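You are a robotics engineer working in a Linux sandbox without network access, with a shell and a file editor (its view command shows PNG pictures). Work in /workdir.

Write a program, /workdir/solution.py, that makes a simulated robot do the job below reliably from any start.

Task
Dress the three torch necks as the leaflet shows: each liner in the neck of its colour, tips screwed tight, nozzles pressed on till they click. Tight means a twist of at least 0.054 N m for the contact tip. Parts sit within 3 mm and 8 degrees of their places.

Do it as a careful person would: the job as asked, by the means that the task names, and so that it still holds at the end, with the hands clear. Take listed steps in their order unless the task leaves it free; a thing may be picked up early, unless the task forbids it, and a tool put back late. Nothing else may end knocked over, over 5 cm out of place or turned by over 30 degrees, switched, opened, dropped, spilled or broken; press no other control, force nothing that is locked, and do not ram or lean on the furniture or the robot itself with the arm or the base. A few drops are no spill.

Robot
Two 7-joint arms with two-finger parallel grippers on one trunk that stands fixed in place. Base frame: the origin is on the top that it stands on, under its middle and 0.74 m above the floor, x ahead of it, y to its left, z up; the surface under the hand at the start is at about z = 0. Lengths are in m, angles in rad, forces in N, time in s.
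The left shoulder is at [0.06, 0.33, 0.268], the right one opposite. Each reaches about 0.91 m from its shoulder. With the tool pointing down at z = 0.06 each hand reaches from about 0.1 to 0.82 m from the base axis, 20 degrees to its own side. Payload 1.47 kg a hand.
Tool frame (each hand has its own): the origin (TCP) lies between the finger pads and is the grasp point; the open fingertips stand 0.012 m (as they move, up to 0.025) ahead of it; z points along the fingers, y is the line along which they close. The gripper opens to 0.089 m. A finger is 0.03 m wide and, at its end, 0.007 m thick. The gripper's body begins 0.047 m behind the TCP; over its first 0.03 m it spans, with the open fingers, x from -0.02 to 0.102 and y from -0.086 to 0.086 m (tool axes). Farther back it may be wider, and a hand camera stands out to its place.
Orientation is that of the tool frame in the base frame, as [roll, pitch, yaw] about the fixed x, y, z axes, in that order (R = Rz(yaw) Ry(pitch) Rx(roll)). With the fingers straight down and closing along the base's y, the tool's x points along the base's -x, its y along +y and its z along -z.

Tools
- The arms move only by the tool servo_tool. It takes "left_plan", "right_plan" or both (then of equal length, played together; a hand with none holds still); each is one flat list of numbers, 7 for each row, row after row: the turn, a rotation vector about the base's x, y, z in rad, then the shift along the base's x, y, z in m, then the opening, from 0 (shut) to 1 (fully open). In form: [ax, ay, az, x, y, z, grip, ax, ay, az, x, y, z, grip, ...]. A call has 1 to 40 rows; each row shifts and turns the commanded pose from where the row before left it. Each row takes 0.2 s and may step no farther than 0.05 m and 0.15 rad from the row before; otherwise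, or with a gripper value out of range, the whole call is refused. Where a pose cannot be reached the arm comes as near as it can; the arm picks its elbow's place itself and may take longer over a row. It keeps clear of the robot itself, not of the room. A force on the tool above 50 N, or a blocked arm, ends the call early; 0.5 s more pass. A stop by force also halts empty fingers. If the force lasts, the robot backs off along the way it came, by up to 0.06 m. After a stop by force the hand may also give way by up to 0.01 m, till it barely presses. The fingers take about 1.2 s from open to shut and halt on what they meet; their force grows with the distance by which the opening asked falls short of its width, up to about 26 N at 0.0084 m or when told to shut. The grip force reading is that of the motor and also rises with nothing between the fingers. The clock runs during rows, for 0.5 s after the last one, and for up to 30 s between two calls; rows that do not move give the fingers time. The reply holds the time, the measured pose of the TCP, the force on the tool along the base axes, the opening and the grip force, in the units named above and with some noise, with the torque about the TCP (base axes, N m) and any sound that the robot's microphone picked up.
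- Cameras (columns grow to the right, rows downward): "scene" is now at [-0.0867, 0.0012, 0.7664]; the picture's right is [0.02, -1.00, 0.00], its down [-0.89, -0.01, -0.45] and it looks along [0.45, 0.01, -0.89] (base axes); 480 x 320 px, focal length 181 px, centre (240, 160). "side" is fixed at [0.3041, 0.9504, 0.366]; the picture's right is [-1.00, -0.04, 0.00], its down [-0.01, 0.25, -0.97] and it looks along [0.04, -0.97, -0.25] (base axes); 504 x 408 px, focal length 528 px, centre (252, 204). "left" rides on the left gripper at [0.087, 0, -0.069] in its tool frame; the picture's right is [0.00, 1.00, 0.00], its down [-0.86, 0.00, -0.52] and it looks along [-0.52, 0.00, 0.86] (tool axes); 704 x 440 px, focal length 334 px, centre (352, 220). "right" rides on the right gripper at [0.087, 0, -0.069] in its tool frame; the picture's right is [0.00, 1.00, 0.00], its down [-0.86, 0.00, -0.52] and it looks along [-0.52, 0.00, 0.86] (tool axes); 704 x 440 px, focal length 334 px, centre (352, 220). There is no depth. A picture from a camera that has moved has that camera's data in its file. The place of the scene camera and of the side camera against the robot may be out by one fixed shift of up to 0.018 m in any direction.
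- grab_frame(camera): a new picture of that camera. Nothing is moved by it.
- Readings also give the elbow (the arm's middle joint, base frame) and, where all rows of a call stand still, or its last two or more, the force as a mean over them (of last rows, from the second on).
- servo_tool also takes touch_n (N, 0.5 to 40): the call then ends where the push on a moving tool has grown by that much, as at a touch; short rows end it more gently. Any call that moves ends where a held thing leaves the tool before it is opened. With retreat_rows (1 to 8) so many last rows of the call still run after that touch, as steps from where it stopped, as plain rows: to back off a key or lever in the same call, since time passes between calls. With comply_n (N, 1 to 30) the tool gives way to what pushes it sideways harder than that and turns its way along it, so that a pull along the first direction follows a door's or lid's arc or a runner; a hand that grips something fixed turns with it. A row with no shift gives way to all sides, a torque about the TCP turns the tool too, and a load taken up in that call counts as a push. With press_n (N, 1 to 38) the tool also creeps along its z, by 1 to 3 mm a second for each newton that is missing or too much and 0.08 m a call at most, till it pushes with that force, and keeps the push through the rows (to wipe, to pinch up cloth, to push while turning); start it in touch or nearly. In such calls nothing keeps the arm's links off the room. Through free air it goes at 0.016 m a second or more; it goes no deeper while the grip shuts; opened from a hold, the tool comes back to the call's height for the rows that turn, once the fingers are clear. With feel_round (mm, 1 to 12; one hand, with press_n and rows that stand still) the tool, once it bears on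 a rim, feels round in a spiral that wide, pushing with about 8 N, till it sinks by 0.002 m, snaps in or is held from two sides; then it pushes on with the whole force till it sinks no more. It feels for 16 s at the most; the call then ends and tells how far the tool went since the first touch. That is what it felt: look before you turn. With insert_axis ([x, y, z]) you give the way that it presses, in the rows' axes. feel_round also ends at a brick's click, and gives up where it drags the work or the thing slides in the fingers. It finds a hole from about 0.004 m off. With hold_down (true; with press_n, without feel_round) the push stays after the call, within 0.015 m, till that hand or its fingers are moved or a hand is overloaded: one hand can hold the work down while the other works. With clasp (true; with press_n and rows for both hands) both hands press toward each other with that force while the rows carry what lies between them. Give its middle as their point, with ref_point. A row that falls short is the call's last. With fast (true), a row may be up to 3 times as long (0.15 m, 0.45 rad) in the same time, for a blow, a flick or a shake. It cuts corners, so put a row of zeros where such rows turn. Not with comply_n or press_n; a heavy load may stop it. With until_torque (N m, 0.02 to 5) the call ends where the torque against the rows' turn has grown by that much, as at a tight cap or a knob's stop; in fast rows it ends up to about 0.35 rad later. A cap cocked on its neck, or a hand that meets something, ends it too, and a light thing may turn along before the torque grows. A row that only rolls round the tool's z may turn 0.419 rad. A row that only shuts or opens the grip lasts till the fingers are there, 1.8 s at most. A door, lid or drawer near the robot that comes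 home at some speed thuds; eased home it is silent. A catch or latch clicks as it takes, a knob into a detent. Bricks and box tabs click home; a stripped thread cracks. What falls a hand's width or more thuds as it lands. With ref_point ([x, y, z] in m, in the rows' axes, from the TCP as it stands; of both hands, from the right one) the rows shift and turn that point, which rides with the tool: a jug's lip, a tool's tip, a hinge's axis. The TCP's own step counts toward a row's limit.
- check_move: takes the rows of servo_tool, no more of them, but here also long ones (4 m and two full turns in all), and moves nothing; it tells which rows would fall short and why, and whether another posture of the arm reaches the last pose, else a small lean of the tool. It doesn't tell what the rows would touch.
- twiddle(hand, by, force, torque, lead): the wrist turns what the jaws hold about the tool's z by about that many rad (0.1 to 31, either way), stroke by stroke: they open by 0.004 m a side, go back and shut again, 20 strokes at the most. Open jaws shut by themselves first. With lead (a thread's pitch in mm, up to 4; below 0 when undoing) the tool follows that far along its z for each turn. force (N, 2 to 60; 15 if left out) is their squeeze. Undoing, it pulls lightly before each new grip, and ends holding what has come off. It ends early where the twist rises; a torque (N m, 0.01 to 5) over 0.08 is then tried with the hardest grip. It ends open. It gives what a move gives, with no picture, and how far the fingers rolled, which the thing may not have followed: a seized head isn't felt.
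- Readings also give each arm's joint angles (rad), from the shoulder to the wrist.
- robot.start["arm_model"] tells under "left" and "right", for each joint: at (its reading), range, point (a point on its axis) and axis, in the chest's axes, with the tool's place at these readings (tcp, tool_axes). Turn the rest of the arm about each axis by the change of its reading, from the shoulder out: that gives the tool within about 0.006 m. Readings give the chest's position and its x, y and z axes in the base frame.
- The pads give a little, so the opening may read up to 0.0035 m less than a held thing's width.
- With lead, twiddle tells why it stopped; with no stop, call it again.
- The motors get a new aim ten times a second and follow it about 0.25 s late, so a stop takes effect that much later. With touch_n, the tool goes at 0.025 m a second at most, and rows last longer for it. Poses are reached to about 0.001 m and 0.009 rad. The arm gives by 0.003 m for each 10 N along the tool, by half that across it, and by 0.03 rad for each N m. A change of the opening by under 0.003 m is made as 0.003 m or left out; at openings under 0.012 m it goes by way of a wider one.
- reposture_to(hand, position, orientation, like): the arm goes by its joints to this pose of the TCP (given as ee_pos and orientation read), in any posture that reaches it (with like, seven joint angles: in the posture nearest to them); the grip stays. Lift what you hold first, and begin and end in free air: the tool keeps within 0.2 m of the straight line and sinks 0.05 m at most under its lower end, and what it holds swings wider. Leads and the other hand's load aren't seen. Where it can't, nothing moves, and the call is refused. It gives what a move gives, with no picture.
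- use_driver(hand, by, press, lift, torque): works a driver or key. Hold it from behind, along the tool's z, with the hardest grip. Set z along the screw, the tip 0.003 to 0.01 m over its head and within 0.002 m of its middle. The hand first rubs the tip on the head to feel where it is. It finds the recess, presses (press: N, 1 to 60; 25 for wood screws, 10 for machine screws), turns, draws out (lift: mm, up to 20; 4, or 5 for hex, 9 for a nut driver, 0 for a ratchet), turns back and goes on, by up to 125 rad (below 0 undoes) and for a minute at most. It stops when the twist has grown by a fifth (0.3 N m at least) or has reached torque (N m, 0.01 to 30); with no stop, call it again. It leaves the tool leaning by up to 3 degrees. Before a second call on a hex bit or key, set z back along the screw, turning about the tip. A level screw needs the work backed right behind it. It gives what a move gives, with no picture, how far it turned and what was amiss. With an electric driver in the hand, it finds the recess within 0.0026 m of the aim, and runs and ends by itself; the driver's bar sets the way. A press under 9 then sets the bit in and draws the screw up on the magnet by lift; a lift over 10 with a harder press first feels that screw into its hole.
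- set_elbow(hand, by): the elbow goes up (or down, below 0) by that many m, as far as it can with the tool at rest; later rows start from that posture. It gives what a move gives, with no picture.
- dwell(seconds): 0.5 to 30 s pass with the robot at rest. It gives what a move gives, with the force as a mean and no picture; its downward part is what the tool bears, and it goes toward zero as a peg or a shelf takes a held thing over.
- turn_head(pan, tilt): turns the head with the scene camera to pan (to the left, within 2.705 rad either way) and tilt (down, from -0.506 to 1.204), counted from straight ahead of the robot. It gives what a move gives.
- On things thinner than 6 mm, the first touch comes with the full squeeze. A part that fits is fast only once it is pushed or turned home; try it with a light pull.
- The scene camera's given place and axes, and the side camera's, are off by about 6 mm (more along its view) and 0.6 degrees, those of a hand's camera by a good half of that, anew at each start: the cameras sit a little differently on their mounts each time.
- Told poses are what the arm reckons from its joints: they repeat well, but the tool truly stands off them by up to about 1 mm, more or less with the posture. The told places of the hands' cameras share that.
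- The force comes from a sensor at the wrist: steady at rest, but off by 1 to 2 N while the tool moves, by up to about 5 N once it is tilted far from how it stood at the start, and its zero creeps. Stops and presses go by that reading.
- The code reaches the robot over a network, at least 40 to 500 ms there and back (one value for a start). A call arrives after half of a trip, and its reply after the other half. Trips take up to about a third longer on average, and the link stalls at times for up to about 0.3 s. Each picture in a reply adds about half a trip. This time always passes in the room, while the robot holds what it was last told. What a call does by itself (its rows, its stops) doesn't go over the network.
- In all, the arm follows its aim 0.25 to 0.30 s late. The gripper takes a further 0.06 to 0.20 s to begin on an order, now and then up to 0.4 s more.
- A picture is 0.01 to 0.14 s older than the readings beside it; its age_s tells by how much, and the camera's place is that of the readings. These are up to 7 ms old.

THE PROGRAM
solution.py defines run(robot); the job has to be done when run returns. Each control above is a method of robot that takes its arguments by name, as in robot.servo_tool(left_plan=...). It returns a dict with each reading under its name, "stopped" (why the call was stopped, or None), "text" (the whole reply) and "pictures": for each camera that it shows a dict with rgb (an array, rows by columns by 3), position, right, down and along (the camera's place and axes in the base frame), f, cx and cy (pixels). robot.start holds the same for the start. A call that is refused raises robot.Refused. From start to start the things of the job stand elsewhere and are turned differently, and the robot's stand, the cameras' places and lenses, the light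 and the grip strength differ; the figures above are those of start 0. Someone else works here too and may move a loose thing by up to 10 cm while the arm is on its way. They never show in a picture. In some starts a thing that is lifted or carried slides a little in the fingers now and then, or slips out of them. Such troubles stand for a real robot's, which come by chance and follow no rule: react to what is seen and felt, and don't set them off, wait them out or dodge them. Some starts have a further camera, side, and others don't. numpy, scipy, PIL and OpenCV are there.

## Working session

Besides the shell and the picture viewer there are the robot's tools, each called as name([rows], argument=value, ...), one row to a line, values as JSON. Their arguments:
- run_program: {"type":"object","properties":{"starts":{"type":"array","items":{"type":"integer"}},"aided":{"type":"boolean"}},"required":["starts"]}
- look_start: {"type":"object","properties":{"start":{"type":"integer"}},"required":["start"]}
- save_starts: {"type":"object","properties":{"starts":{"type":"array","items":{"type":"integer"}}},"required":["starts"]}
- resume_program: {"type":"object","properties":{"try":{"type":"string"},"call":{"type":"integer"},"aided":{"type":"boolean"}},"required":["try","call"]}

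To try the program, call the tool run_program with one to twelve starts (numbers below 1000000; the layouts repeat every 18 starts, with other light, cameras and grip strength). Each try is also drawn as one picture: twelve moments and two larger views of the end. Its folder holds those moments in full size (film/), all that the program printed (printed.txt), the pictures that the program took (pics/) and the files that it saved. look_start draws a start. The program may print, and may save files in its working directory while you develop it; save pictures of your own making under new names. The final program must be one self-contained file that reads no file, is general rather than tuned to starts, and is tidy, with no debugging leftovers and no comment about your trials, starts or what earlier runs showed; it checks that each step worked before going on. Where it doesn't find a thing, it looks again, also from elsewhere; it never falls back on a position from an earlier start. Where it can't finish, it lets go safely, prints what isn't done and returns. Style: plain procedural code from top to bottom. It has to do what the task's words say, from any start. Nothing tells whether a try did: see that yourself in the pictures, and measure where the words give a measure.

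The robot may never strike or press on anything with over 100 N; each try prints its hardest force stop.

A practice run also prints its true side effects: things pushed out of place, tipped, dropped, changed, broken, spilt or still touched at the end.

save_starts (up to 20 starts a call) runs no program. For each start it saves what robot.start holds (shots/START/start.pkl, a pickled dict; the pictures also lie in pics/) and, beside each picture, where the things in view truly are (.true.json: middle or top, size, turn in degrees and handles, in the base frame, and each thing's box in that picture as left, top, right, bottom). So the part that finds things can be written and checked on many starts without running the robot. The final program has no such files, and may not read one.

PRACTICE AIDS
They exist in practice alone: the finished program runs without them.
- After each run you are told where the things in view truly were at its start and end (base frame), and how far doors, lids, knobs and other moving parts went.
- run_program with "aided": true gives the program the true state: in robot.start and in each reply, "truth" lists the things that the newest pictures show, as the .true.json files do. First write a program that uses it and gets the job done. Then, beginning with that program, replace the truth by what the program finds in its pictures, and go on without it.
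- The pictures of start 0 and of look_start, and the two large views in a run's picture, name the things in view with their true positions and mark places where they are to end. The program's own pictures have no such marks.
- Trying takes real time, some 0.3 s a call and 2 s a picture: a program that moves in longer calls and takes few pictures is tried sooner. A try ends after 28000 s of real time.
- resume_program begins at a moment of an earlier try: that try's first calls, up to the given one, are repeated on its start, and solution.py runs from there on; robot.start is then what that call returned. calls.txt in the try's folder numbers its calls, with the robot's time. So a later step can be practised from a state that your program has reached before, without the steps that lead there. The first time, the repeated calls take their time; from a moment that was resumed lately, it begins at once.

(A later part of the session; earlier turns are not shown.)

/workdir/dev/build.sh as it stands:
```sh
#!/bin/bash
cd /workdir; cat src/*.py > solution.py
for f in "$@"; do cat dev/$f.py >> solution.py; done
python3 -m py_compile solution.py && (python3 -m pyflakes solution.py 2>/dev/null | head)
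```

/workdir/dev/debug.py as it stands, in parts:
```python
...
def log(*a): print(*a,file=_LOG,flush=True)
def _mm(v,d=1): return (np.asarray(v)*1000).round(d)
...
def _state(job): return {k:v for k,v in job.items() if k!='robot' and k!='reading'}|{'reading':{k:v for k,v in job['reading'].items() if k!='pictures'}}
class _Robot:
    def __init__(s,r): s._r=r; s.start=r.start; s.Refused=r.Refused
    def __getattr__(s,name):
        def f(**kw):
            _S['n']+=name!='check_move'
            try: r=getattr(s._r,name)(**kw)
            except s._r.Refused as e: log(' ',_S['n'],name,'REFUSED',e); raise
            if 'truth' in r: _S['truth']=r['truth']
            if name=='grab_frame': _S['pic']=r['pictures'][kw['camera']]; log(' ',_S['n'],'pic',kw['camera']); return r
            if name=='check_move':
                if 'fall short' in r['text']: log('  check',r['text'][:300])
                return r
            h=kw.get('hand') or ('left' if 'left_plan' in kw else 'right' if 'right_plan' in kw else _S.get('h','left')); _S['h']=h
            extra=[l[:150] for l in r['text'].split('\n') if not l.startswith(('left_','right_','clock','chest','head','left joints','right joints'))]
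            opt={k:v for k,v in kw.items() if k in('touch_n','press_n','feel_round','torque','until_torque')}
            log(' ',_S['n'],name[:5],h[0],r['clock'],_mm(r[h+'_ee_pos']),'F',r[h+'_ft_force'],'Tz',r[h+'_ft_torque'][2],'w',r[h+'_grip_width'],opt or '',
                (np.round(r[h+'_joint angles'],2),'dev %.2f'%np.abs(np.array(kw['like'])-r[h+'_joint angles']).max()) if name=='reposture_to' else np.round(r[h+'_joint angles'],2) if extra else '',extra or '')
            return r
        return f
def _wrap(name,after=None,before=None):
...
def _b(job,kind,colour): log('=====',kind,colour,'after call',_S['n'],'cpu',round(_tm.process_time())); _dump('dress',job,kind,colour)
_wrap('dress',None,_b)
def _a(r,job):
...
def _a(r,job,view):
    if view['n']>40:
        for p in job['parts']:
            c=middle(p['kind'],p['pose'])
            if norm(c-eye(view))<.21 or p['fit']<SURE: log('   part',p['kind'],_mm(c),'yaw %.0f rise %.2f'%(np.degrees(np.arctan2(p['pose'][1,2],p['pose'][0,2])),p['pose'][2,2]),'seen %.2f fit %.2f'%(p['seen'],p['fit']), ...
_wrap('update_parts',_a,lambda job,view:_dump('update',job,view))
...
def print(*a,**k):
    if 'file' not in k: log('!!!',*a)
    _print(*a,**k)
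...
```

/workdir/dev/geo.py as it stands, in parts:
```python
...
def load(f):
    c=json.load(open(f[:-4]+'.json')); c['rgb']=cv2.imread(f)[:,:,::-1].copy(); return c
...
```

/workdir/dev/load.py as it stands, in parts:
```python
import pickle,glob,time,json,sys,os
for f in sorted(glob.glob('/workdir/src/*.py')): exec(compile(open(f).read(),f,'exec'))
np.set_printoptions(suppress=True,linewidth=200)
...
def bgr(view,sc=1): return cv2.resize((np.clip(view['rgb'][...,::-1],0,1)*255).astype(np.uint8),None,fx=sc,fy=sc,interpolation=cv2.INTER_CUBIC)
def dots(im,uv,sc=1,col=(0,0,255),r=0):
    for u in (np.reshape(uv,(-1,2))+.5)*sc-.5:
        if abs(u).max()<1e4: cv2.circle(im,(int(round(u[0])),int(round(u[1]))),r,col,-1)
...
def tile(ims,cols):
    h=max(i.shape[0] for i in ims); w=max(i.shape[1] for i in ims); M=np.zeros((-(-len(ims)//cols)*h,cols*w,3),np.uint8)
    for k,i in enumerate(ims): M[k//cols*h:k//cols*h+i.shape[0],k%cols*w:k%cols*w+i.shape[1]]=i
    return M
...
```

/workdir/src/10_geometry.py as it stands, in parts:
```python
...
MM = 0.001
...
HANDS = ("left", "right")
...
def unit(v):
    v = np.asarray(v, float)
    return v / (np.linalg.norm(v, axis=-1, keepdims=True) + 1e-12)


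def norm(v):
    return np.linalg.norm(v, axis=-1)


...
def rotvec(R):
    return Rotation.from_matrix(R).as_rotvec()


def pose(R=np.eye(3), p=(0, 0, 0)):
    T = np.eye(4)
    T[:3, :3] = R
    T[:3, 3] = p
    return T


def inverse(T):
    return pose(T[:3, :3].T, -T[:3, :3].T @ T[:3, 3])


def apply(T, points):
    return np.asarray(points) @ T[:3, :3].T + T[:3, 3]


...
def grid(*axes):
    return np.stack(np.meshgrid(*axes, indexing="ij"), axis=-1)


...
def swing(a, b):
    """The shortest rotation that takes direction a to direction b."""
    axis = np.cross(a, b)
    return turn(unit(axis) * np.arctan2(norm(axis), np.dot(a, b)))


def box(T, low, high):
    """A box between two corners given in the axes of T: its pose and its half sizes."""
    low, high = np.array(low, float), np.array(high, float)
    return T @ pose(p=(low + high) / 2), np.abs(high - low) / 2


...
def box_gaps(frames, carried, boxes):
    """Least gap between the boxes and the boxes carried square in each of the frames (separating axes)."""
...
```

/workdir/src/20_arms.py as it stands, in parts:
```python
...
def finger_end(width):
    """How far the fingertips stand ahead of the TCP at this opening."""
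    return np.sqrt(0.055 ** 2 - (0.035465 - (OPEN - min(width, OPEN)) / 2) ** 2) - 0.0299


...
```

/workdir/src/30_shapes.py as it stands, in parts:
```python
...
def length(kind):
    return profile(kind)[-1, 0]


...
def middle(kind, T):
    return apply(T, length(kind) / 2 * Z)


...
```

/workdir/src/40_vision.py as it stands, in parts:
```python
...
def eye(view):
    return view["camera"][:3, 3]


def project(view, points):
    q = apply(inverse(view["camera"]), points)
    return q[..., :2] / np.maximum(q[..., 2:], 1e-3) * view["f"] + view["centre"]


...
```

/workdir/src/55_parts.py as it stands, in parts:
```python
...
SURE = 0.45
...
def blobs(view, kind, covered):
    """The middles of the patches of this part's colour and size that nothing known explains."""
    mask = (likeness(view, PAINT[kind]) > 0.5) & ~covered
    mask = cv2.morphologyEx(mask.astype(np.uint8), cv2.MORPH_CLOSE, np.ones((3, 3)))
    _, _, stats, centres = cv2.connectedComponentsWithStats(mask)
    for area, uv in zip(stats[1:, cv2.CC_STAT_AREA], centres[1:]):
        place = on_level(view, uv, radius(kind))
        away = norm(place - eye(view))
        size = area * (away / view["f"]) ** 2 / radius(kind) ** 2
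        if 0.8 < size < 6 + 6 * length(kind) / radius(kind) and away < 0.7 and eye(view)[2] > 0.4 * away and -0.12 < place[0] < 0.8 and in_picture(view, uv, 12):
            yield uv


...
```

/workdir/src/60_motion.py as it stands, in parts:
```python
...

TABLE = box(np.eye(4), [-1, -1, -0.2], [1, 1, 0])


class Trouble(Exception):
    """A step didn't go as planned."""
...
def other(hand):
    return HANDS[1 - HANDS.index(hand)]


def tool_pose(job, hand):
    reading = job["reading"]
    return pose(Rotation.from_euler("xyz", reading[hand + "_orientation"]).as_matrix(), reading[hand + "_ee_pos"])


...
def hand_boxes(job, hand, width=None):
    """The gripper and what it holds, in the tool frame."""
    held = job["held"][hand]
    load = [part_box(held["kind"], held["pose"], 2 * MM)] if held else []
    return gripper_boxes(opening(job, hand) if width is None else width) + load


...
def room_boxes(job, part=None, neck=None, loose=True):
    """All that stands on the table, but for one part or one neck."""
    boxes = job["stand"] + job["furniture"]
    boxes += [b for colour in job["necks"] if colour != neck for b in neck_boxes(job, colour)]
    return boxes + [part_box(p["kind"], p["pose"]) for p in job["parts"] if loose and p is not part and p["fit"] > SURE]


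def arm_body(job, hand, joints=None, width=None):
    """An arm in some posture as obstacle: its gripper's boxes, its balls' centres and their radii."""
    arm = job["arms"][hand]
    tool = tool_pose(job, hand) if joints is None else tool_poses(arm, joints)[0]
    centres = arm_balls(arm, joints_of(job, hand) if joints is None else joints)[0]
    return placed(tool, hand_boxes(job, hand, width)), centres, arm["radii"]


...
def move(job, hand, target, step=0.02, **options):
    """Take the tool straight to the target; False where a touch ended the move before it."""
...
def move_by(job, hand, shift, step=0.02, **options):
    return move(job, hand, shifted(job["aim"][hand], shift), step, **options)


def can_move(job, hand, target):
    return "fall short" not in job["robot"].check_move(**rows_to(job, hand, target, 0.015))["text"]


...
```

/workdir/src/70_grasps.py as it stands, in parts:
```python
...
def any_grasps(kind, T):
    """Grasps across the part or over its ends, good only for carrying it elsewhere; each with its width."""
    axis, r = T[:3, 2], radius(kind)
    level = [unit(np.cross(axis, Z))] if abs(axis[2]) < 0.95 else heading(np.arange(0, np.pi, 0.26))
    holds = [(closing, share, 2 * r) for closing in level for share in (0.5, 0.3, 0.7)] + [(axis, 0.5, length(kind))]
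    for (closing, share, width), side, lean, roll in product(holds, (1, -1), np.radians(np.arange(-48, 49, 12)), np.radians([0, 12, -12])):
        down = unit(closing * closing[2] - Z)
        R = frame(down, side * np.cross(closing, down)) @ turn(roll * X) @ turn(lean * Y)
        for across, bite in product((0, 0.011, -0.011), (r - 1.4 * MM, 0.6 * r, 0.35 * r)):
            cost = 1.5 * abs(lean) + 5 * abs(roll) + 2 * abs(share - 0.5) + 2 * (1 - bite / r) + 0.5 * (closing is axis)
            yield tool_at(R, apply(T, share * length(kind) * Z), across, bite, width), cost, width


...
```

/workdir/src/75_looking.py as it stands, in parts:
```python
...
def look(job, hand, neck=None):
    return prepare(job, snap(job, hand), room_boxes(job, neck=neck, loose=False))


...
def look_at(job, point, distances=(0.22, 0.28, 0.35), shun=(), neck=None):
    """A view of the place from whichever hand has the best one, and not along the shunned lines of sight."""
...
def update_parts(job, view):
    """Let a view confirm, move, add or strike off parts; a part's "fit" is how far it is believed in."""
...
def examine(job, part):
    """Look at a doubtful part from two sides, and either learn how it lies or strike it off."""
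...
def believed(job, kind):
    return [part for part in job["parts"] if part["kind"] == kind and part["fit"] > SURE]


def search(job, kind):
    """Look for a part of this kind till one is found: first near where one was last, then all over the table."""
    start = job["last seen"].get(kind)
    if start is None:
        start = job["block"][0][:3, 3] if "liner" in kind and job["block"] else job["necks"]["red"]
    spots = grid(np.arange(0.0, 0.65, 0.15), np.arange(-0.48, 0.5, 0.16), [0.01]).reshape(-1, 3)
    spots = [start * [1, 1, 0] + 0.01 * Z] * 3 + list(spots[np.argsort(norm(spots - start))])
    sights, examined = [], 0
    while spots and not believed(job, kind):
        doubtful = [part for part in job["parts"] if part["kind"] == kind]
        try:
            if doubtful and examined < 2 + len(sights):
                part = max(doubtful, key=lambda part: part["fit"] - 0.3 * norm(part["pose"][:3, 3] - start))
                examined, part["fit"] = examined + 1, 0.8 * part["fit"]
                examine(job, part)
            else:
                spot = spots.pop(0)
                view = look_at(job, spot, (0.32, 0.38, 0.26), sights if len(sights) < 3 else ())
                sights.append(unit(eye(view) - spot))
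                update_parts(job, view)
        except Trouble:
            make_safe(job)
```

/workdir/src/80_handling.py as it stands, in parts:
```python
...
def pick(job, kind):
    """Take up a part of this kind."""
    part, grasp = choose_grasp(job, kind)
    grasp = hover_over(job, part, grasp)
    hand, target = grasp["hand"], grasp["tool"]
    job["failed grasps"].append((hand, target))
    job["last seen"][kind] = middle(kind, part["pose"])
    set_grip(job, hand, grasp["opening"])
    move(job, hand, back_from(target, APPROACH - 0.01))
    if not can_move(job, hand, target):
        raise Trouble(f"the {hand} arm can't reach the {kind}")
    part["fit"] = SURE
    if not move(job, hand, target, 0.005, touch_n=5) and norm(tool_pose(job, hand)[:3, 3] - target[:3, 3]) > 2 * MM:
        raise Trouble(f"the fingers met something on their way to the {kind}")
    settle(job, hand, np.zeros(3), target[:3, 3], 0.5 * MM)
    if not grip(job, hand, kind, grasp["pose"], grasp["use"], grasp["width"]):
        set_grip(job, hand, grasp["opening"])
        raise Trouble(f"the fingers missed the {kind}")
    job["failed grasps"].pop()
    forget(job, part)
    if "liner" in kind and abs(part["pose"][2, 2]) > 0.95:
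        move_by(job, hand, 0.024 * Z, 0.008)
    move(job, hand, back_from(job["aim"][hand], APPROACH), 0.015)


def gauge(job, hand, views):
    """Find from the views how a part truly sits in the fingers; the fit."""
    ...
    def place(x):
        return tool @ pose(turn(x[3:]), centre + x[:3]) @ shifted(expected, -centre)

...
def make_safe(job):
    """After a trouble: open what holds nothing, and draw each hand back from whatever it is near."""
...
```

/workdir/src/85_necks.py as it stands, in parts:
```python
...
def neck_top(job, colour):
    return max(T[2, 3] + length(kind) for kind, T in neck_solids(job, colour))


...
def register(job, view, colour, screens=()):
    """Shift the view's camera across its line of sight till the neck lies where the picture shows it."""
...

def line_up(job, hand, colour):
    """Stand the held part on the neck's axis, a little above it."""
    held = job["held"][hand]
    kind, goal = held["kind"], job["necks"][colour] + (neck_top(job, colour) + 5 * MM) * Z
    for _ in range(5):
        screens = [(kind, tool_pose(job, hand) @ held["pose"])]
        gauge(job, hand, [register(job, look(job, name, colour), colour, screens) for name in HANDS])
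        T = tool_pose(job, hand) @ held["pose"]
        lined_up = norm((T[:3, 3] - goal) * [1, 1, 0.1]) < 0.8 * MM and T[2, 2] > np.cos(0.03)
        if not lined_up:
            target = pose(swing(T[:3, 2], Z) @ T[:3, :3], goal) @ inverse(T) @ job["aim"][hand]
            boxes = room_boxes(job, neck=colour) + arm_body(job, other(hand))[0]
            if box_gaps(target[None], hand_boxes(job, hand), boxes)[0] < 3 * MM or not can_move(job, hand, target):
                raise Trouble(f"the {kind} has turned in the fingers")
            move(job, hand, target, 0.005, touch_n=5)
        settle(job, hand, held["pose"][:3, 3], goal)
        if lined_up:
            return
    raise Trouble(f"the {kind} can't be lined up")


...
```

```bash
cd /workdir && python3 - <<'EOF'
p='dev/debug.py'; s=open(p).read()
s=s.replace("'left joints','right joints'))]","'left joints','right joints','hardest press','stops so far'))]")
s=s.replace("""            if norm(c-eye(view))<.21 or p['fit']<SURE: log(""","""            if p['seen'] and (norm(c-eye(view))<.19 or p['fit']<SURE): log(""")
s=s.replace("""(np.round(r[h+'_joint angles'],2),'dev %.2f'%np.abs(np.array(kw['like'])-r[h+'_joint angles']).max()) if name=='reposture_to' else np.round(r[h+'_joint angles'],2) if extra else '',extra or '')""","""np.round(r[h+'_joint angles'],2) if extra or (name=='reposture_to' and np.abs(np.array(kw['like'])-r[h+'_joint angles']).max()>.15) else '',extra or '')""")
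open(p,'w').write(s)
EOF
sed -n '151,400p' runs/008_start3/log.txt | grep -v "seen 0.00" | sed -e "s/'hardest press[^']*', 'stops so far: 2',\?//; s/  \[[^]]*\] \[\]//; s/(array.*dev/dev/" | cut -c1-230 | head -150
```

```text
   part blue liner [368.3 122.1   2.5] yaw -3 rise 0.00 seen 0.89 fit 0.81 | truth d=[ 1.7 -1.1 -0.5] tilt 90 yaw -93.0 z [-0.001, 0.006]
   part ring [300.6 227.1   6. ] yaw 0 rise 1.00 seen 0.81 fit 0.78 | truth d=[ 1.4 -0.1 -0. ] tilt 0 yaw -117.0 z [0.0, 0.012]
   part yellow liner [414.4 259.6  29. ] yaw 0 rise 1.00 seen 0.66 fit 0.43 | truth d=[-9.4 -9.6  0. ] tilt 0 yaw -90.0 z [0.004, 0.054]
   plan blue liner [368. 122.] ('pass', 'left', 2.6, 'tilt 0')
  76 servo l 165.5 [349.1 123.1  71.2] F [0.3, -0.5, 0.1] Tz 0.01 w 0.0184
  77 servo l 168.6 [349.1 122.9  25.5] F [0.1, -0.8, -0.3] Tz 0.01 w 0.0184 {'touch_n': 5} [ 0.63  0.07 -0.01  2.66  0.    0.41 -2.57] []
  78 servo l 170.3 [349.  123.   25.4] F [0.2, -1.0, -0.1] Tz 0.0 w 0.0047
  79 servo l 172.0 [349.1 123.4  80.2] F [0.3, -0.3, 0.0] Tz 0.0 w 0.0047
pass_over left
  80 repos l 175.8 [348.7 123.2 189.9] F [0.6, -0.5, 0.1] Tz 0.0 w 0.0047  dev 0.00') []
  81 repos l 179.0 [346.6 115.  177.6] F [0.2, -0.3, 0.1] Tz -0.02 w 0.0047  dev 0.00') []
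  82 repos l 182.3 [390.  120.2 190.6] F [0.0, -0.3, 0.5] Tz 0.0 w 0.0047  dev 0.01') []
  83 repos l 183.8 [389.8 120.1 101.7] F [-0.1, -0.1, 0.2] Tz 0.0 w 0.0047  dev 0.01') []
  84 servo r 185.9 [ 279.3 -533.9  339.5] F [0.4, -0.5, -0.4] Tz 0.0 w 0.0213
  85 repos r 188.1 [ 467.8 -240.3  270.2] F [-0.1, -0.5, 0.1] Tz 0.0 w 0.0213  dev 0.01') []
  86 repos r 189.9 [389.8  24.6 166.9] F [0.1, -0.9, 0.6] Tz 0.01 w 0.0213  dev 0.07') []
  87 pic left
  88 pic right
   gauge fit 0.55 in tool [ 4.7  0.1 21.9] [-1.    -0.002  0.027] moved [-0.9  0.1 -1. ] foot [390.  107.7  83.7] [ 0.001 -0.717  0.697] bias {} | truth d=[ 1.  -0.8 -0.2] tilt 135 yaw -129.0 z [0.081, 0.121]
  89 servo r 192.6 [390.   40.7 148.7] F [-0.1, -0.9, 0.6] Tz -0.01 w 0.0213
  90 servo r 195.3 [390.   65.6 124.6] F [0.1, -0.8, 0.3] Tz 0.01 w 0.0213 {'touch_n': 4} [ 0.64  0.14  0.12  2.35  1.48  0.55 -0.55] []
  91 servo r 197.0 [389.8  65.7 124.4] F [0.2, -0.8, 0.2] Tz 0.01 w 0.0051
  92 servo l 198.5 [389.9 119.8 102.3] F [-0.1, -0.4, 0.3] Tz 0.0 w 0.0207
  93 servo l 200.1 [389.4 155.4 136.6] F [-0.2, -0.3, 0.4] Tz 0.02 w 0.0207
bring_to_neck right blue
  94 repos l 201.9 [409.  332.6 236.9] F [-0.1, -0.3, 0.2] Tz 0.01 w 0.0207  dev 0.01') []
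  95 repos l 204.4 [280.3 534.6 339.5] F [0.2, -0.4, 0.3] Tz 0.0 w 0.0207  dev 0.02') []
  96 repos r 207.5 [325.1  96.9 187.4] F [0.2, -0.4, 0.3] Tz 0.01 w 0.0047  dev 0.12') []
  97 repos r 209.7 [340.2  35.5 240.1] F [-0.3, -0.6, -0.2] Tz 0.01 w 0.0047  dev 0.09') []
  98 repos r 210.9 [340.3  36.9 205.3] F [-0.1, -0.2, -0.3] Tz 0.02 w 0.0047  dev 0.09') []
  99 repos l 214.4 [399.3 140.  200.7] F [0.0, -0.5, 0.2] Tz -0.03 w 0.0207  dev 0.07') []
  100 servo l 217.7 [399.2 139.  200.5] F [-0.2, -0.4, 0.2] Tz -0.01 w 0.0887
set_on right blue
  101 pic left
  102 pic right
   gauge fit 0.69 in tool [ 0.8  0.7 57.6] [ 0.02  -0.005 -1.   ] moved [ 0.3  0.7 -0.9] foot [339.9  36.6 147.8] [-0.026 -0.001  1.   ] bias {'l': array([ 0.3, -0.4,  0.7]), 'r': array([0.5, 0.9, 0.2])} | truth d=[-0.2 -0.5 -0.8]
  103 servo r 221.2 [342.3  36.  189.3] F [0.2, -0.4, -0.4] Tz 0.02 w 0.0047 {'touch_n': 5} [ 0.82  0.02  0.09  2.13  0.01  1.   -2.12] []
  104 servo r 222.3 [341.8  35.  189.7] F [0.2, -0.4, -0.2] Tz 0.01 w 0.0047 {'touch_n': 5} [ 0.82  0.02  0.09  2.13  0.01  1.   -2.12] []
  105 servo r 223.5 [341.7  35.1 189.6] F [0.0, -0.4, -0.3] Tz 0.01 w 0.0047 {'touch_n': 5} [ 0.82  0.02  0.09  2.13  0.01  1.   -2.12] []
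  106 pic left
  107 pic right
   gauge fit 0.72 in tool [ 1.4  0.4 58. ] [ 0.006 -0.001 -1.   ] moved [ 0.6 -0.3  0.4] foot [339.4  35.7 131.7] [ 0.011 -0.     1.   ] bias {'l': array([ 0.4, -0.4,  0.7]), 'r': array([ 0.3,  0.8, -0.1])} | truth d=[ 0.3 -0.7 -0
  108 servo r 226.5 [341.7  35.1 190.7] F [0.2, -0.5, -0.1] Tz 0.01 w 0.0047 {'touch_n': 5} [ 0.82  0.02  0.09  2.13  0.    1.   -2.12] []
  109 servo r 227.6 [341.4  36.1 189.3] F [0.3, -0.7, 0.0] Tz 0.01 w 0.0047 {'touch_n': 5} [ 0.82  0.02  0.09  2.13  0.    1.   -2.11] []
  110 servo r 228.8 [342.6  34.8 190.4] F [0.1, -0.5, -0.2] Tz 0.01 w 0.0047 {'touch_n': 5} [ 0.82  0.02  0.09  2.13  0.    1.   -2.12] []
  111 servo r 229.9 [341.4  35.9 190.3] F [0.1, -0.4, -0.1] Tz 0.01 w 0.0047 {'touch_n': 5} [ 0.82  0.02  0.09  2.13  0.    1.   -2.11] []
  112 servo r 231.0 [341.5  35.1 189.3] F [0.3, 0.1, -0.4] Tz 0.01 w 0.0047 {'touch_n': 5} [ 0.82  0.02  0.09  2.14  0.    0.99 -2.12] []
  113 servo r 232.2 [342.6  35.9 190. ] F [0.2, -0.3, -0.1] Tz 0.01 w 0.0047 {'touch_n': 5} [ 0.82  0.02  0.09  2.13  0.    1.   -2.12] []
  114 pic left
  115 pic right
   gauge fit 0.72 in tool [ 1.3  1.4 57.3] [ 0.016 -0.02  -1.   ] moved [-0.   0.9 -0.7] foot [340.9  37.4 132.7] [-0.009 -0.018  1.   ] bias {'l': array([ 0.4, -0.5,  0.7]), 'r': array([0.3, 1. , 0.2])} | truth d=[ 0.3 -0.9 -0.7]
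  116 servo r 235.1 [341.6  35.3 189.2] F [0.1, -0.6, -0.1] Tz 0.02 w 0.0047 {'touch_n': 5} [ 0.82  0.03  0.09  2.11  0.    1.02 -2.11] []
  117 servo r 236.2 [342.7  35.1 189.3] F [0.0, -0.4, 0.0] Tz 0.01 w 0.0047 {'touch_n': 5} [ 0.82  0.03  0.09  2.11  0.    1.02 -2.11] []
  118 servo r 237.2 [342.5  36.3 189.3] F [0.3, -0.3, 0.1] Tz 0.01 w 0.0047 {'touch_n': 5} [ 0.82  0.04  0.09  2.11  0.    1.02 -2.11] []
  119 servo r 238.4 [342.5  36.2 189.2] F [0.0, -0.4, 0.2] Tz 0.01 w 0.0047 {'touch_n': 5} [ 0.82  0.04  0.09  2.11  0.    1.02 -2.11] []
  120 servo r 239.5 [342.8  35.  188.9] F [0.3, -0.1, -0.3] Tz 0.01 w 0.0047 {'touch_n': 5} [ 0.82  0.03  0.09  2.11  0.    1.02 -2.11] []
  121 servo r 240.7 [341.5  35.4 190. ] F [0.2, -0.2, -0.2] Tz 0.02 w 0.0047 {'touch_n': 5} [ 0.82  0.03  0.09  2.11  0.    1.02 -2.11] []
  122 pic left
  123 pic right
   gauge fit 0.74 in tool [ 1.1  0.8 57.6] [ 0.012 -0.013 -1.   ] moved [-0.2 -0.6  0.3] foot [339.4  35.3 132.4] [0.004 0.006 1.   ] bias {'l': array([ 0.4, -0.4,  0.7]), 'r': array([0.3, 0.8, 0.1])} | truth d=[ 0.5 -0.5 -0.4] ti
  124 servo r 243.6 [341.5  36.5 188.9] F [0.3, -0.1, -0.1] Tz 0.01 w 0.0047 {'touch_n': 5} [ 0.82  0.04  0.09  2.11  0.    1.02 -2.11] []
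  125 servo r 244.7 [342.9  36.3 190.1] F [0.2, -0.1, -0.2] Tz 0.01 w 0.0047 {'touch_n': 5} [ 0.82  0.04  0.09  2.11  0.    1.02 -2.11] []
  126 servo r 245.8 [342.9  36.2 190. ] F [0.1, -0.3, -0.2] Tz 0.0 w 0.0047 {'touch_n': 5} [ 0.82  0.04  0.09  2.11  0.    1.02 -2.11] []
  127 servo r 246.9 [341.4  36.5 188.9] F [0.2, -0.3, 0.0] Tz 0.01 w 0.0047 {'touch_n': 5} [ 0.82  0.04  0.1   2.11  0.    1.02 -2.11] []
  128 servo r 248.0 [342.7  35.3 189.9] F [0.3, -0.2, 0.0] Tz 0.01 w 0.0047 {'touch_n': 5} [ 0.82  0.03  0.09  2.11  0.    1.02 -2.11] []
  129 servo r 249.2 [341.7  36.5 189.9] F [0.2, -0.1, -0.1] Tz 0.01 w 0.0047 {'touch_n': 5} [ 0.82  0.04  0.1   2.11  0.    1.02 -2.11] []
  130 pic left
  131 pic right
   gauge fit 0.73 in tool [ 1.   0.7 57.2] [ 0.012 -0.011 -1.   ] moved [-0.1 -0.  -0.4] foot [339.8  36.4 132.7] [0.005 0.008 1.   ] bias {'l': array([ 0.4, -0.4,  0.7]), 'r': array([0.3, 0.8, 0. ])} | truth d=[ 0.1 -0.6 -0.7] ti
  132 servo r 251.7 [342.7  36.2 188.9] F [0.2, -0.2, 0.0] Tz 0.01 w 0.0047 {'touch_n': 5} [ 0.82  0.04  0.09  2.11  0.    1.02 -2.11] []
  133 servo r 252.8 [341.5  35.4 188.8] F [0.4, 0.1, -0.2] Tz 0.01 w 0.0047 {'touch_n': 5} [ 0.82  0.03  0.09  2.12  0.    1.02 -2.11] []
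  134 servo r 253.9 [341.6  36.5 188.9] F [0.0, -0.1, 0.0] Tz 0.01 w 0.0047 {'touch_n': 5} [ 0.82  0.04  0.1   2.11  0.    1.02 -2.11] []
  135 servo r 255.1 [342.7  36.3 190.1] F [0.2, -0.2, -0.3] Tz 0.02 w 0.0047 {'touch_n': 5} [ 0.82  0.04  0.09  2.11  0.    1.02 -2.11] []
  136 servo r 256.2 [341.4  36.3 188.6] F [-0.1, -0.3, 0.1] Tz 0.01 w 0.0047 {'touch_n': 5} [ 0.82  0.04  0.1   2.11  0.    1.02 -2.11] []
  137 dwell r 257.6 [341.6  36.3 188.7] F [-0.2, -0.1, -0.3] Tz 0.01 w 0.0047
  138 servo r 262.9 [341.9  36.4 155.6] F [0.3, -0.1, 0.1] Tz 0.01 w 0.0047 {'touch_n': 3} [ 0.82  0.08  0.1   2.16 -0.    0.93 -2.11] []
   lowered to 98.4 | truth d=[ 0.  -0.3 23.6] tilt 178 yaw 53.0 z [0.097, 0.148]
  139 servo r 264.5 [342.   36.5 155.8] F [0.2, -0.1, 0.2] Tz 0.01 w 0.0167
finish right blue liner blue
  140 servo r 266.2 [342.   35.9 202.3] F [0.1, 0.1, -0.4] Tz 0.0 w 0.0167
  141 pic left
  142 pic right
   lift 0.3 | truth d=[-0.1 -1.1  0. ] tilt 180 yaw 52.0 z [0.092, 0.142]
===== red liner red after call 142 cpu 34
pick red liner
   plan red liner [405. 153.] ('fit', 'left', 0.4, 'tilt 0')
  143 repos r 271.4 [ 447.1 -299.1  284.5] F [0.3, 0.0, -0.1] Tz 0.02 w 0.0167  dev 0.00') []
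  144 repos r 273.9 [ 279.1 -534.7  340.1] F [0.3, -0.2, 0.1] Tz 0.01 w 0.0167  dev 0.02') []
  145 servo l 276.0 [399.2 139.  200.4] F [-0.1, -0.3, 0.6] Tz -0.01 w 0.0192
  146 repos l 278.1 [404.4 153.2 117.5] F [-0.1, -0.4, 0.4] Tz -0.01 w 0.0192  dev 0.05') []
  147 pic left
   part yellow liner [404.9 250.2  29. ] yaw 0 rise 1.00 seen 0.85 fit 1.00 | truth d=[ 0.1 -0.2 -0. ] tilt 0 yaw -90.0 z [0.004, 0.054]
   part red liner [404.8 150.9  29. ] yaw 0 rise 1.00 seen 0.86 fit 1.00 | truth d=[ 0.2 -0.9 -0. ] tilt 0 yaw -90.0 z [0.004, 0.054]
   part nozzle [179.9 343.8  12.8] yaw 145 rise 0.00 seen 0.39 fit 0.25 | truth d=[ -73.9 -501.8    0.2] tilt 90 yaw 6.0 z [0.0, 0.026]
   part nozzle [202.  293.8  12.8] yaw 156 rise 0.00 seen 0.38 fit 0.25 | truth d=[ -96.  -451.8    0.2] tilt 90 yaw 6.0 z [0.0, 0.026]
   plan red liner [405. 151.] ('fit', 'left', 0.2, 'tilt 0')
  148 servo l 281.7 [404.9 151.3 107.3] F [0.3, -0.4, 0.2] Tz -0.01 w 0.0192
  149 servo l 284.8 [404.4 151.1  62.6] F [-0.2, -0.4, 0.5] Tz 0.0 w 0.0192 {'touch_n': 5} [0.43 0.04 0.05 2.54 0.   0.56 0.8 ] []
  150 servo l 286.5 [404.4 151.1  62.6] F [-0.2, -0.5, 0.6] Tz 0.0 w 0.0047
  151 servo l 288.0 [404.5 151.3  86.9] F [0.4, -0.6, 0.2] Tz 0.0 w 0.0047
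  152 servo l 289.7 [404.7 151.2 141.3] F [-0.2, -0.9, 0.1] Tz -0.01 w 0.0047
bring_to_neck left red
  153 repos l 294.7 [339.9 -49.  240.3] F [-0.1, -0.6, 0.3] Tz -0.01 w 0.0047  dev 0.21') []
  154 repos l 296.0 [339.8 -49.3 205.8] F [0.3, -0.8, 0.4] Tz -0.01 w 0.0047  dev 0.22') []
  155 repos r 299.4 [ 399.  -152.3  200.4] F [-0.2, -0.7, 0.6] Tz -0.06 w 0.0167  dev 0.08') []
  156 servo r 302.5 [ 399.  -152.3  200.4] F [-0.1, -0.7, 0.2] Tz -0.04 w 0.0887
set_on left red
  157 pic left
  158 pic right
   gauge fit 0.78 in tool [-1.6  0.1 58. ] [ 0.029 -0.011 -1.   ] moved [-2.2  0.1 -0.6] foot [341.5 -48.7 147.6] [-0.031 -0.015  0.999] bias {'l': array([1.1, 0.6, 0.4]), 'r': array([0.1, 0.3, 0.9])} | truth d=[ 0.2  0.1 -0.6] ti
  159 servo l 306.0 [340.6 -48.4 190.1] F [0.0, -0.7, 0.5] Tz 0.0 w 0.0047 {'touch_n': 5} [ 0.71  0.05  0.21  2.09  0.02  1.   -2.06] []
  160 servo l 307.2 [339.4 -48.3 190.2] F [0.1, -0.8, 0.7] Tz 0.0 w 0.0047 {'touch_n': 5} [ 0.71  0.05  0.21  2.1   0.02  1.   -2.06] []
  161 servo l 308.3 [339.6 -49.6 190.1] F [0.1, -0.7, 0.6] Tz 0.0 w 0.0047 {'touch_n': 5} [ 0.71  0.05  0.21  2.09  0.02  1.   -2.05] []
  162 servo l 309.5 [340.6 -48.3 190.1] F [0.4, -0.7, 0.2] Tz 0.0 w 0.0047 {'touch_n': 5} [ 0.71  0.05  0.21  2.09  0.02  1.   -2.06] []
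  163 servo l 310.6 [339.4 -49.7 189.9] F [0.3, -0.7, 0.3] Tz -0.02 w 0.0047 {'touch_n': 5} [ 0.71  0.05  0.21  2.09  0.02  1.   -2.05] []
  164 servo l 311.7 [339.6 -48.3 189.9] F [0.2, -0.8, 0.0] Tz -0.01 w 0.0047 {'touch_n': 5} [ 0.71  0.05  0.21  2.1   0.02  1.   -2.06] []
  165 pic left
  166 pic right
   gauge fit 0.75 in tool [-0.8  0.  57.1] [-0.01  -0.019 -1.   ] moved [ 0.9 -0.1 -0.9] foot [338.7 -48.9 132.8] [ 0.043 -0.004  0.999] bias {'l': array([0.9, 0.3, 0.6]), 'r': array([0. , 0.4, 0.9])} | truth d=[-0.8 -0.  -1.8] ti
  167 servo l 314.7 [338.7 -48.1 189.5] F [0.1, -0.7, 0.3] Tz 0.0 w 0.0047 {'touch_n': 5} [ 0.72  0.02  0.22  2.14 -0.    0.95 -2.03] []
  168 servo l 315.8 [338.7 -48.2 188.9] F [0.3, -0.7, 0.2] Tz 0.0 w 0.0047 {'touch_n': 5} [ 0.72  0.02  0.22  2.14 -0.    0.95 -2.03] []
  169 servo l 317.0 [337.8 -46.8 188.8] F [0.4, -0.4, 0.3] Tz 0.01 w 0.0047 {'touch_n': 5} [ 0.72  0.02  0.22  2.14 -0.01  0.96 -2.02] []
  170 servo l 318.1 [337.7 -47.8 188.4] F [0.1, -0.4, 0.4] Tz 0.0 w 0.0047 {'touch_n': 5} [ 0.72  0.03  0.22  2.13 -0.01  0.96 -2.02] []
  171 servo l 319.3 [337.6 -48.9 188.3] F [0.5, -0.6, 0.4] Tz -0.01 w 0.0047 {'touch_n': 5} [ 0.72  0.03  0.22  2.13 -0.01  0.96 -2.02] []
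  172 servo l 320.4 [339.  -48.9 189.6] F [0.3, -0.4, 0.4] Tz -0.02 w 0.0047 {'touch_n': 5} [ 0.72  0.03  0.22  2.13 -0.01  0.96 -2.02] []
  173 pic left
  174 pic right
   gauge fit 0.76 in tool [-0.9  0.2 57.4] [-0.005 -0.017 -1.   ] moved [-0.1  0.2  0.3] foot [340.7 -49.4 132.2] [-0.007 -0.     1.   ] bias {'l': array([0.6, 0.5, 0.3]), 'r': array([0. , 0.4, 0.9])} | truth d=[-0.6  0.4 -1.2] ti
  175 servo l 323.3 [337.8 -47.3 189. ] F [0.1, -0.6, 0.5] Tz -0.01 w 0.0047 {'touch_n': 5} [ 0.72  0.03  0.22  2.13 -0.    0.97 -2.03] []
  176 servo l 324.4 [338.8 -48.5 189.1] F [0.1, -0.7, 0.3] Tz 0.0 w 0.0047 {'touch_n': 5} [ 0.72  0.03  0.22  2.12 -0.    0.97 -2.03] []
  177 pic left
  178 pic right
   gauge fit 0.76 in tool [-0.9  0.1 57. ] [-0.004 -0.011 -1.   ] moved [ 0.  -0.1 -0.4] foot [340.  -49.1 132.1] [0.    0.004 1.   ] bias {'l': array([0.8, 0.5, 0.6]), 'r': array([0. , 0.4, 0.9])} | truth d=[ 0.   0.  -1.1] tilt 
  179 dwell l 327.4 [338.7 -48.4 189.1] F [-0.1, -0.7, 0.3] Tz 0.0 w 0.0047
  180 servo l 332.9 [339.  -49.  157.2] F [0.0, -0.5, 0.4] Tz 0.0 w 0.0047 {'touch_n': 3} [ 0.72  0.08  0.22  2.17 -0.02  0.88 -2.02] []
   lowered to 100.2 | truth d=[-0.2 -0.4 23.8] tilt 1 yaw 81.0 z [0.099, 0.149]
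  181 servo l 334.4 [339.  -49.  157.1] F [0.1, -0.8, 0.3] Tz -0.01 w 0.0167
finish left red liner red
  182 servo l 336.1 [338.9 -49.1 202.3] F [0.1, -0.8, 0.6] Tz -0.01 w 0.0167
  183 pic left
  184 pic right
   lift 0.4 | truth d=[ 0.2 -1.   0. ] tilt 0 yaw 92.0 z [0.092, 0.142]
===== yellow liner yellow after call 184 cpu 40
pick yellow liner
Traceback (most recent call last):
  File "solution.py", line 1942, in run
    try: _run(_Robot(robot))
         ~~~~^^^^^^^^^^^^^^^
  File "solution.py", line 1855, in run
    dress(job, steps[colour][step], colour)
```

View /workdir/runs/008_start3/film.png

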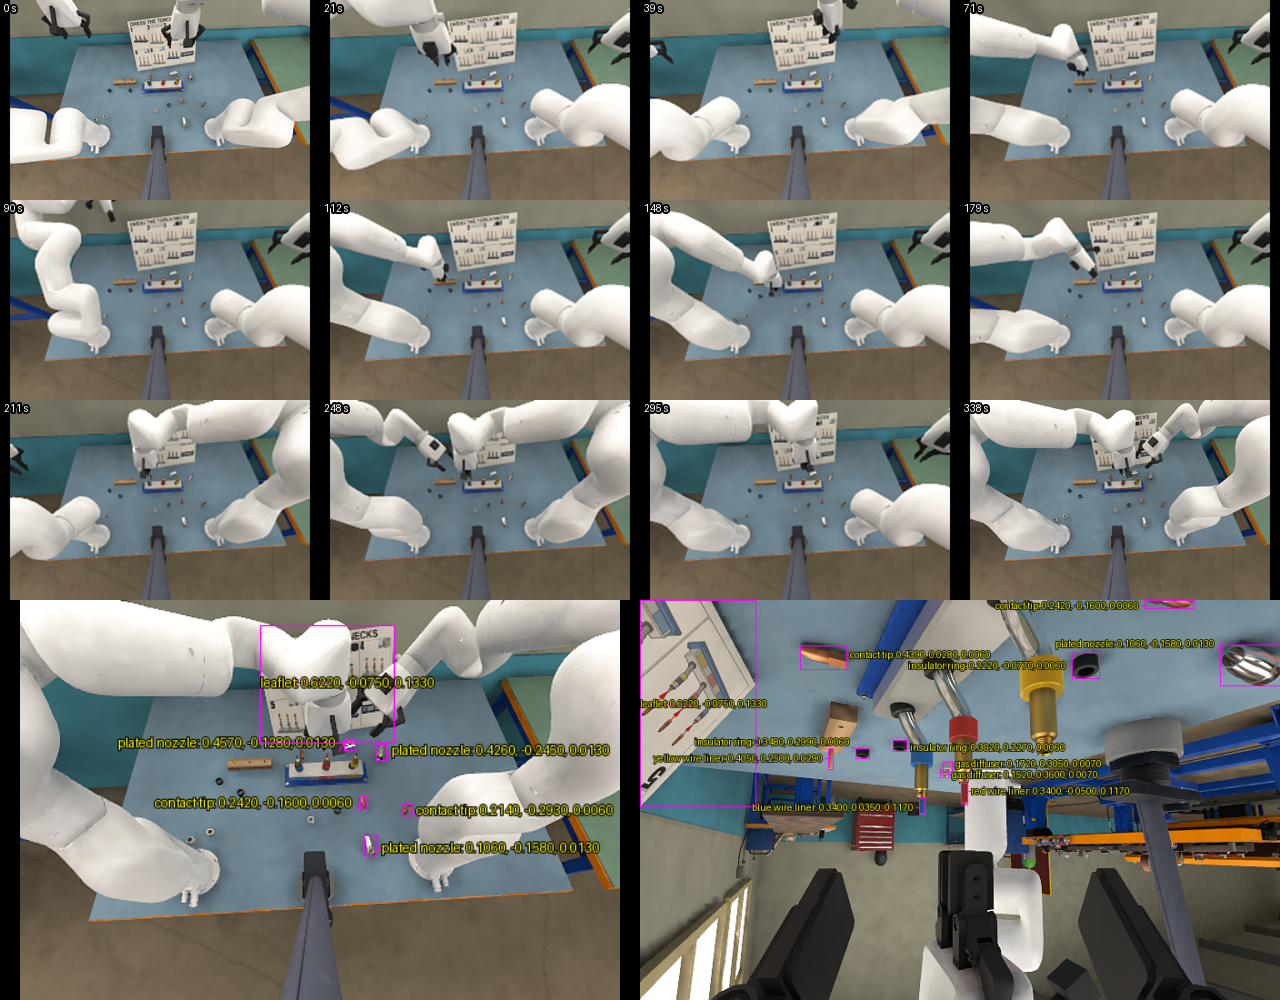

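```bash
cd /workdir && cat > /tmp/w.py <<'EOF'
exec(open('/workdir/dev/load.py').read())
ims=[]
for s in range(0,18,2):
    st=pickle.load(open(f'/workdir/shots/{s+(s%4==2)}/start.pkl','rb')); p=st['pictures']['scene']
    v={'camera':pose(np.array([p['right'],p['down'],p['along']]).T,p['position']),'f':p['f'],'centre':np.array([p['cx'],p['cy']]),'rgb':np.array(p['rgb'])/255.}
    im=bgr(v)
    for x,c in((.7,(0,0,255)),(.8,(0,255,255)),(-.1,(0,255,0))): dots(im,project(v,grid([x],np.arange(-.7,.71,.03),[0])),1,c,1)
    for y in(-.6,.6): dots(im,project(v,grid(np.arange(-.1,.8,.03),[y],[0])),1,(0,255,0),1)
    ims.append(im[20:280])
cv2.imwrite('/workdir/v/a.png',tile(ims,3))
EOF
python3 /tmp/w.py
```

```text
(no output)
```

View /workdir/v/a.png

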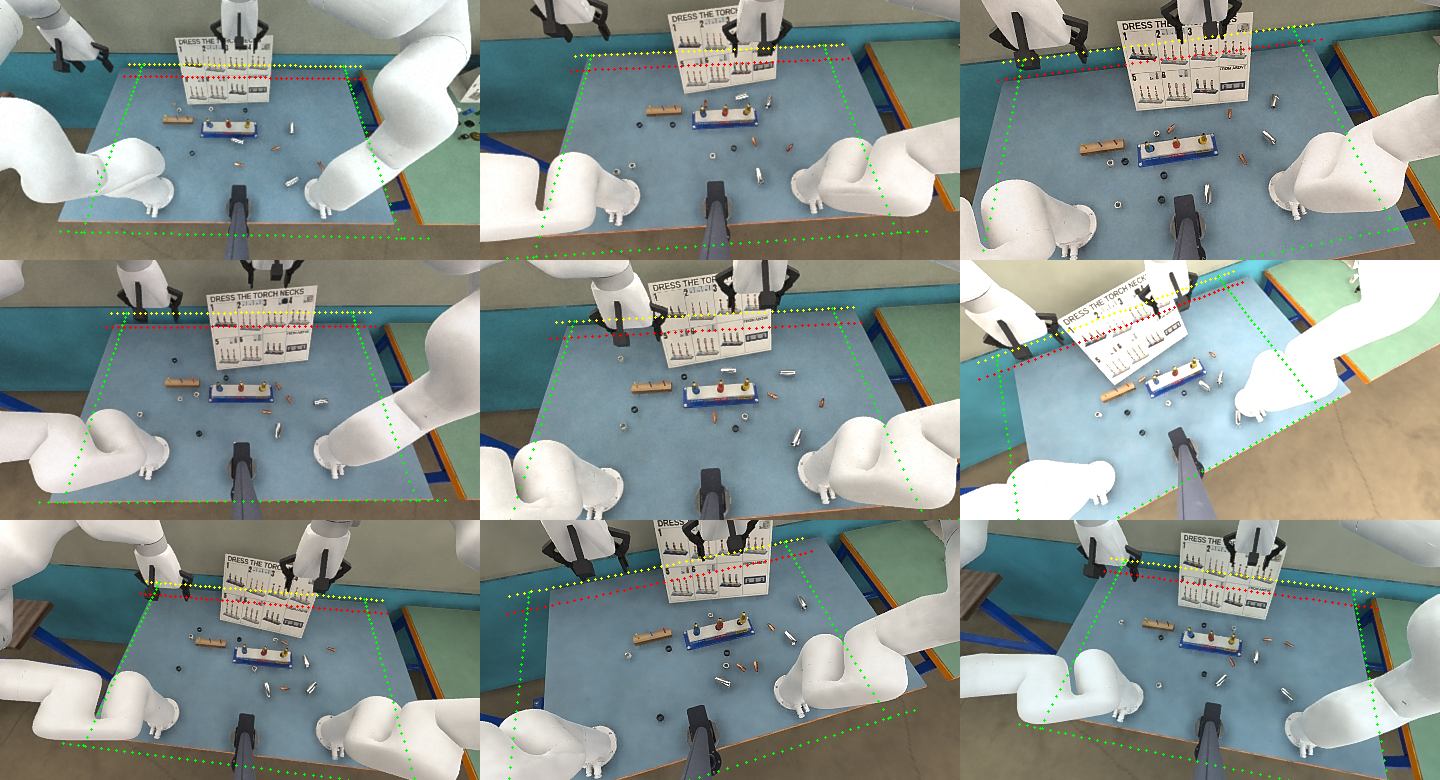

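```bash
cd /workdir && cat > dev/ed.py <<'EOF'
import glob,sys
def rep(old,new,count=1):
    hits=[f for f in sorted(glob.glob('/workdir/src/*.py'))+['/workdir/dev/debug.py'] if old in open(f).read()]
    if len(hits)!=1 or (count==1 and open(hits[0]).read().count(old)!=1): print('!! FAILED',len(hits),repr(old[:70])); return
    s=open(hits[0]).read(); open(hits[0],'w').write(s.replace(old,new))
def fn(name,new):
    """replace a whole top-level function"""
    for f in sorted(glob.glob('/workdir/src/*.py')):
        s=open(f).read(); k=s.find('\ndef '+name+'(')
        if k>=0:
            e=s.find('\n\n\n',k+1); e=len(s)-1 if e<0 else e
            open(f,'w').write(s[:k+1]+new.strip('\n')+s[e:] if new.strip() else s[:k-2]+s[e:]); return
    print('!! NO FUNCTION',name)
EOF
cat > dev/show.py <<'EOF'
import glob,sys
for name in sys.argv[1:]:
    for f in sorted(glob.glob('/workdir/src/*.py')):
        s=open(f).read(); k=s.find('\ndef '+name+'(')
        if k>=0: e=s.find('\n\n\n',k+1); print(s[k+1:e if e>0 else None]+'\n')
EOF
python3 - <<'EOF'
exec(open('/workdir/dev/ed.py').read())
rep('''TABLE = box(np.eye(4), [-1, -1, -0.2], [1, 1, 0])
''','''TABLE = box(np.eye(4), [-1, -1, -0.2], [1, 1, 0])
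# The wall behind the table and the room at its sides, which the arms keep out of.
BOUNDS = [box(np.eye(4), [0.7, -1, 0], [1.2, 1, 1.5])] + [box(np.eye(4), [-1, side * 0.68, 0], [1, side * 1.2, 0.2]) for side in (1, -1)]
''')
rep('boxes = job["stand"] + job["furniture"]','boxes = BOUNDS + job["stand"] + job["furniture"]')
rep("for share in (0.5, 0.3, 0.7)] + [(axis, 0.5, length(kind))]","for share in (0.5, 0.3, 0.7)]\n    holds += [(axis, 0.5, length(kind))] * bool(abs(axis[2]) < 0.5)")
rep("-0.12 < place[0] < 0.8","-0.1 < place[0] < 0.66")
fn('settle','''
def settle(job, hand, point, goal):
    """Where a point given in the tool's axes reads as farther from its goal than the arm's play, shift the tool."""
    for _ in range(2):
        error = goal - apply(tool_pose(job, hand), point)
        if norm(error * [1, 1, 0.5]) < 1 * MM or not move_by(job, hand, 0.6 * error, 0.002, touch_n=5):
            break
''')
rep("""    settle(job, hand, np.zeros(3), target[:3, 3], 0.5 * MM)
""","""    settle(job, hand, np.zeros(3), target[:3, 3])
    if "liner" in kind and middle(kind, part["pose"])[2] < 3 * MM and not move_by(job, hand, -4 * MM * Z, 0.0006, touch_n=2):
        move_by(job, hand, (finger_end(grasp["width"]) - finger_end(grasp["opening"]) + 0.8 * MM) * Z)
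""")
fn('line_up','''
def line_up(job, hand, colour):
    """Stand the held part on the neck's axis, a little above it."""
    held = job["held"][hand]
    kind, goal = held["kind"], job["necks"][colour] + (neck_top(job, colour) + 5 * MM) * Z
    for _ in range(5):
        before = held["pose"]
        screens = [(kind, tool_pose(job, hand) @ before)]
        gauge(job, hand, [register(job, look(job, name, colour), colour, screens) for name in HANDS])
        T = job["aim"][hand] @ held["pose"]
        target = pose(swing(T[:3, 2], Z) @ T[:3, :3], goal) @ inverse(held["pose"])
        boxes = room_boxes(job, neck=colour) + arm_body(job, other(hand))[0]
        if box_gaps(target[None], hand_boxes(job, hand), boxes)[0] < 2 * MM or not can_move(job, hand, target):
            raise Trouble(f"the {kind} has turned in the fingers")
        move(job, hand, target, 0.005, touch_n=5)
        if norm(T[:3, 3] - goal) < 1.2 * MM and T[2, 2] > np.cos(0.04):
            return settle(job, hand, held["pose"][:3, 3], goal)
    raise Trouble(f"the {kind} can't be lined up")
''')
fn('search','''
def search(job, kind):
    """Look for a part of this kind till one is found: first near where one was last, then all over the table."""
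    start = job["last seen"].get(kind)
    if start is None:
        start = job["block"][0][:3, 3] if "liner" in kind and job["block"] else job["necks"]["red"]
    spots = grid(np.arange(0.0, 0.65, 0.15), np.arange(-0.48, 0.5, 0.16), [0.01]).reshape(-1, 3)
    spots = [start * [1, 1, 0] + 0.01 * Z] * 3 + list(spots[np.argsort(norm(spots - start))])
    sights, examined = [], 0
    while spots and not believed(job, kind):
        doubtful = [part for part in job["parts"] if part["kind"] == kind and (part["fit"] > 0.25 or len(sights) > 2)]
        try:
            if doubtful and examined < len(sights):
                part = max(doubtful, key=lambda part: part["fit"] - 0.5 * norm(part["pose"][:3, 3] - start))
                examined, part["fit"] = examined + 1, 0.8 * part["fit"]
                examine(job, part)
            else:
                spot = spots.pop(0)
                sights.append(np.zeros(3))
                view = look_at(job, spot, (0.3, 0.36, 0.24), sights if len(sights) < 4 else ())
                sights[-1] = unit(eye(view) - spot)
                update_parts(job, view)
        except Trouble:
            make_safe(job)
''')
rep("""'w',r[h+'_grip_width'],opt or '',""","""'w',r[h+'_grip_width'],opt or '',_err(h,r),""")
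rep("class _Robot:","""def _err(h,r):
    if 'job' not in _S: return ''
    T=tool_pose({'reading':r},h); A=_S['job']['aim'][h]
    return 'e %s %s'%(_mm(T[:3,3]-A[:3,3]),_mm(rotvec(T[:3,:3]@A[:3,:3].T),0))
class _Robot:""")
rep("_wrap('dress',None,_b)","_wrap('dress',None,_b); _wrap('begin',lambda r,*a:_S.update(job=r),_nop)")
rep("if not l.startswith(('left_'","if l and not l.startswith(('left_'")
EOF
grep -n "extra=" dev/debug.py | cut -c1-250; dev/build.sh debug
```

```text
32:            extra=[l[:150] for l in r['text'].split('\n') if l and not l.startswith(('left_','right_','clock','chest','head','left joints','right joints','hardest press','stops so far'))]
```

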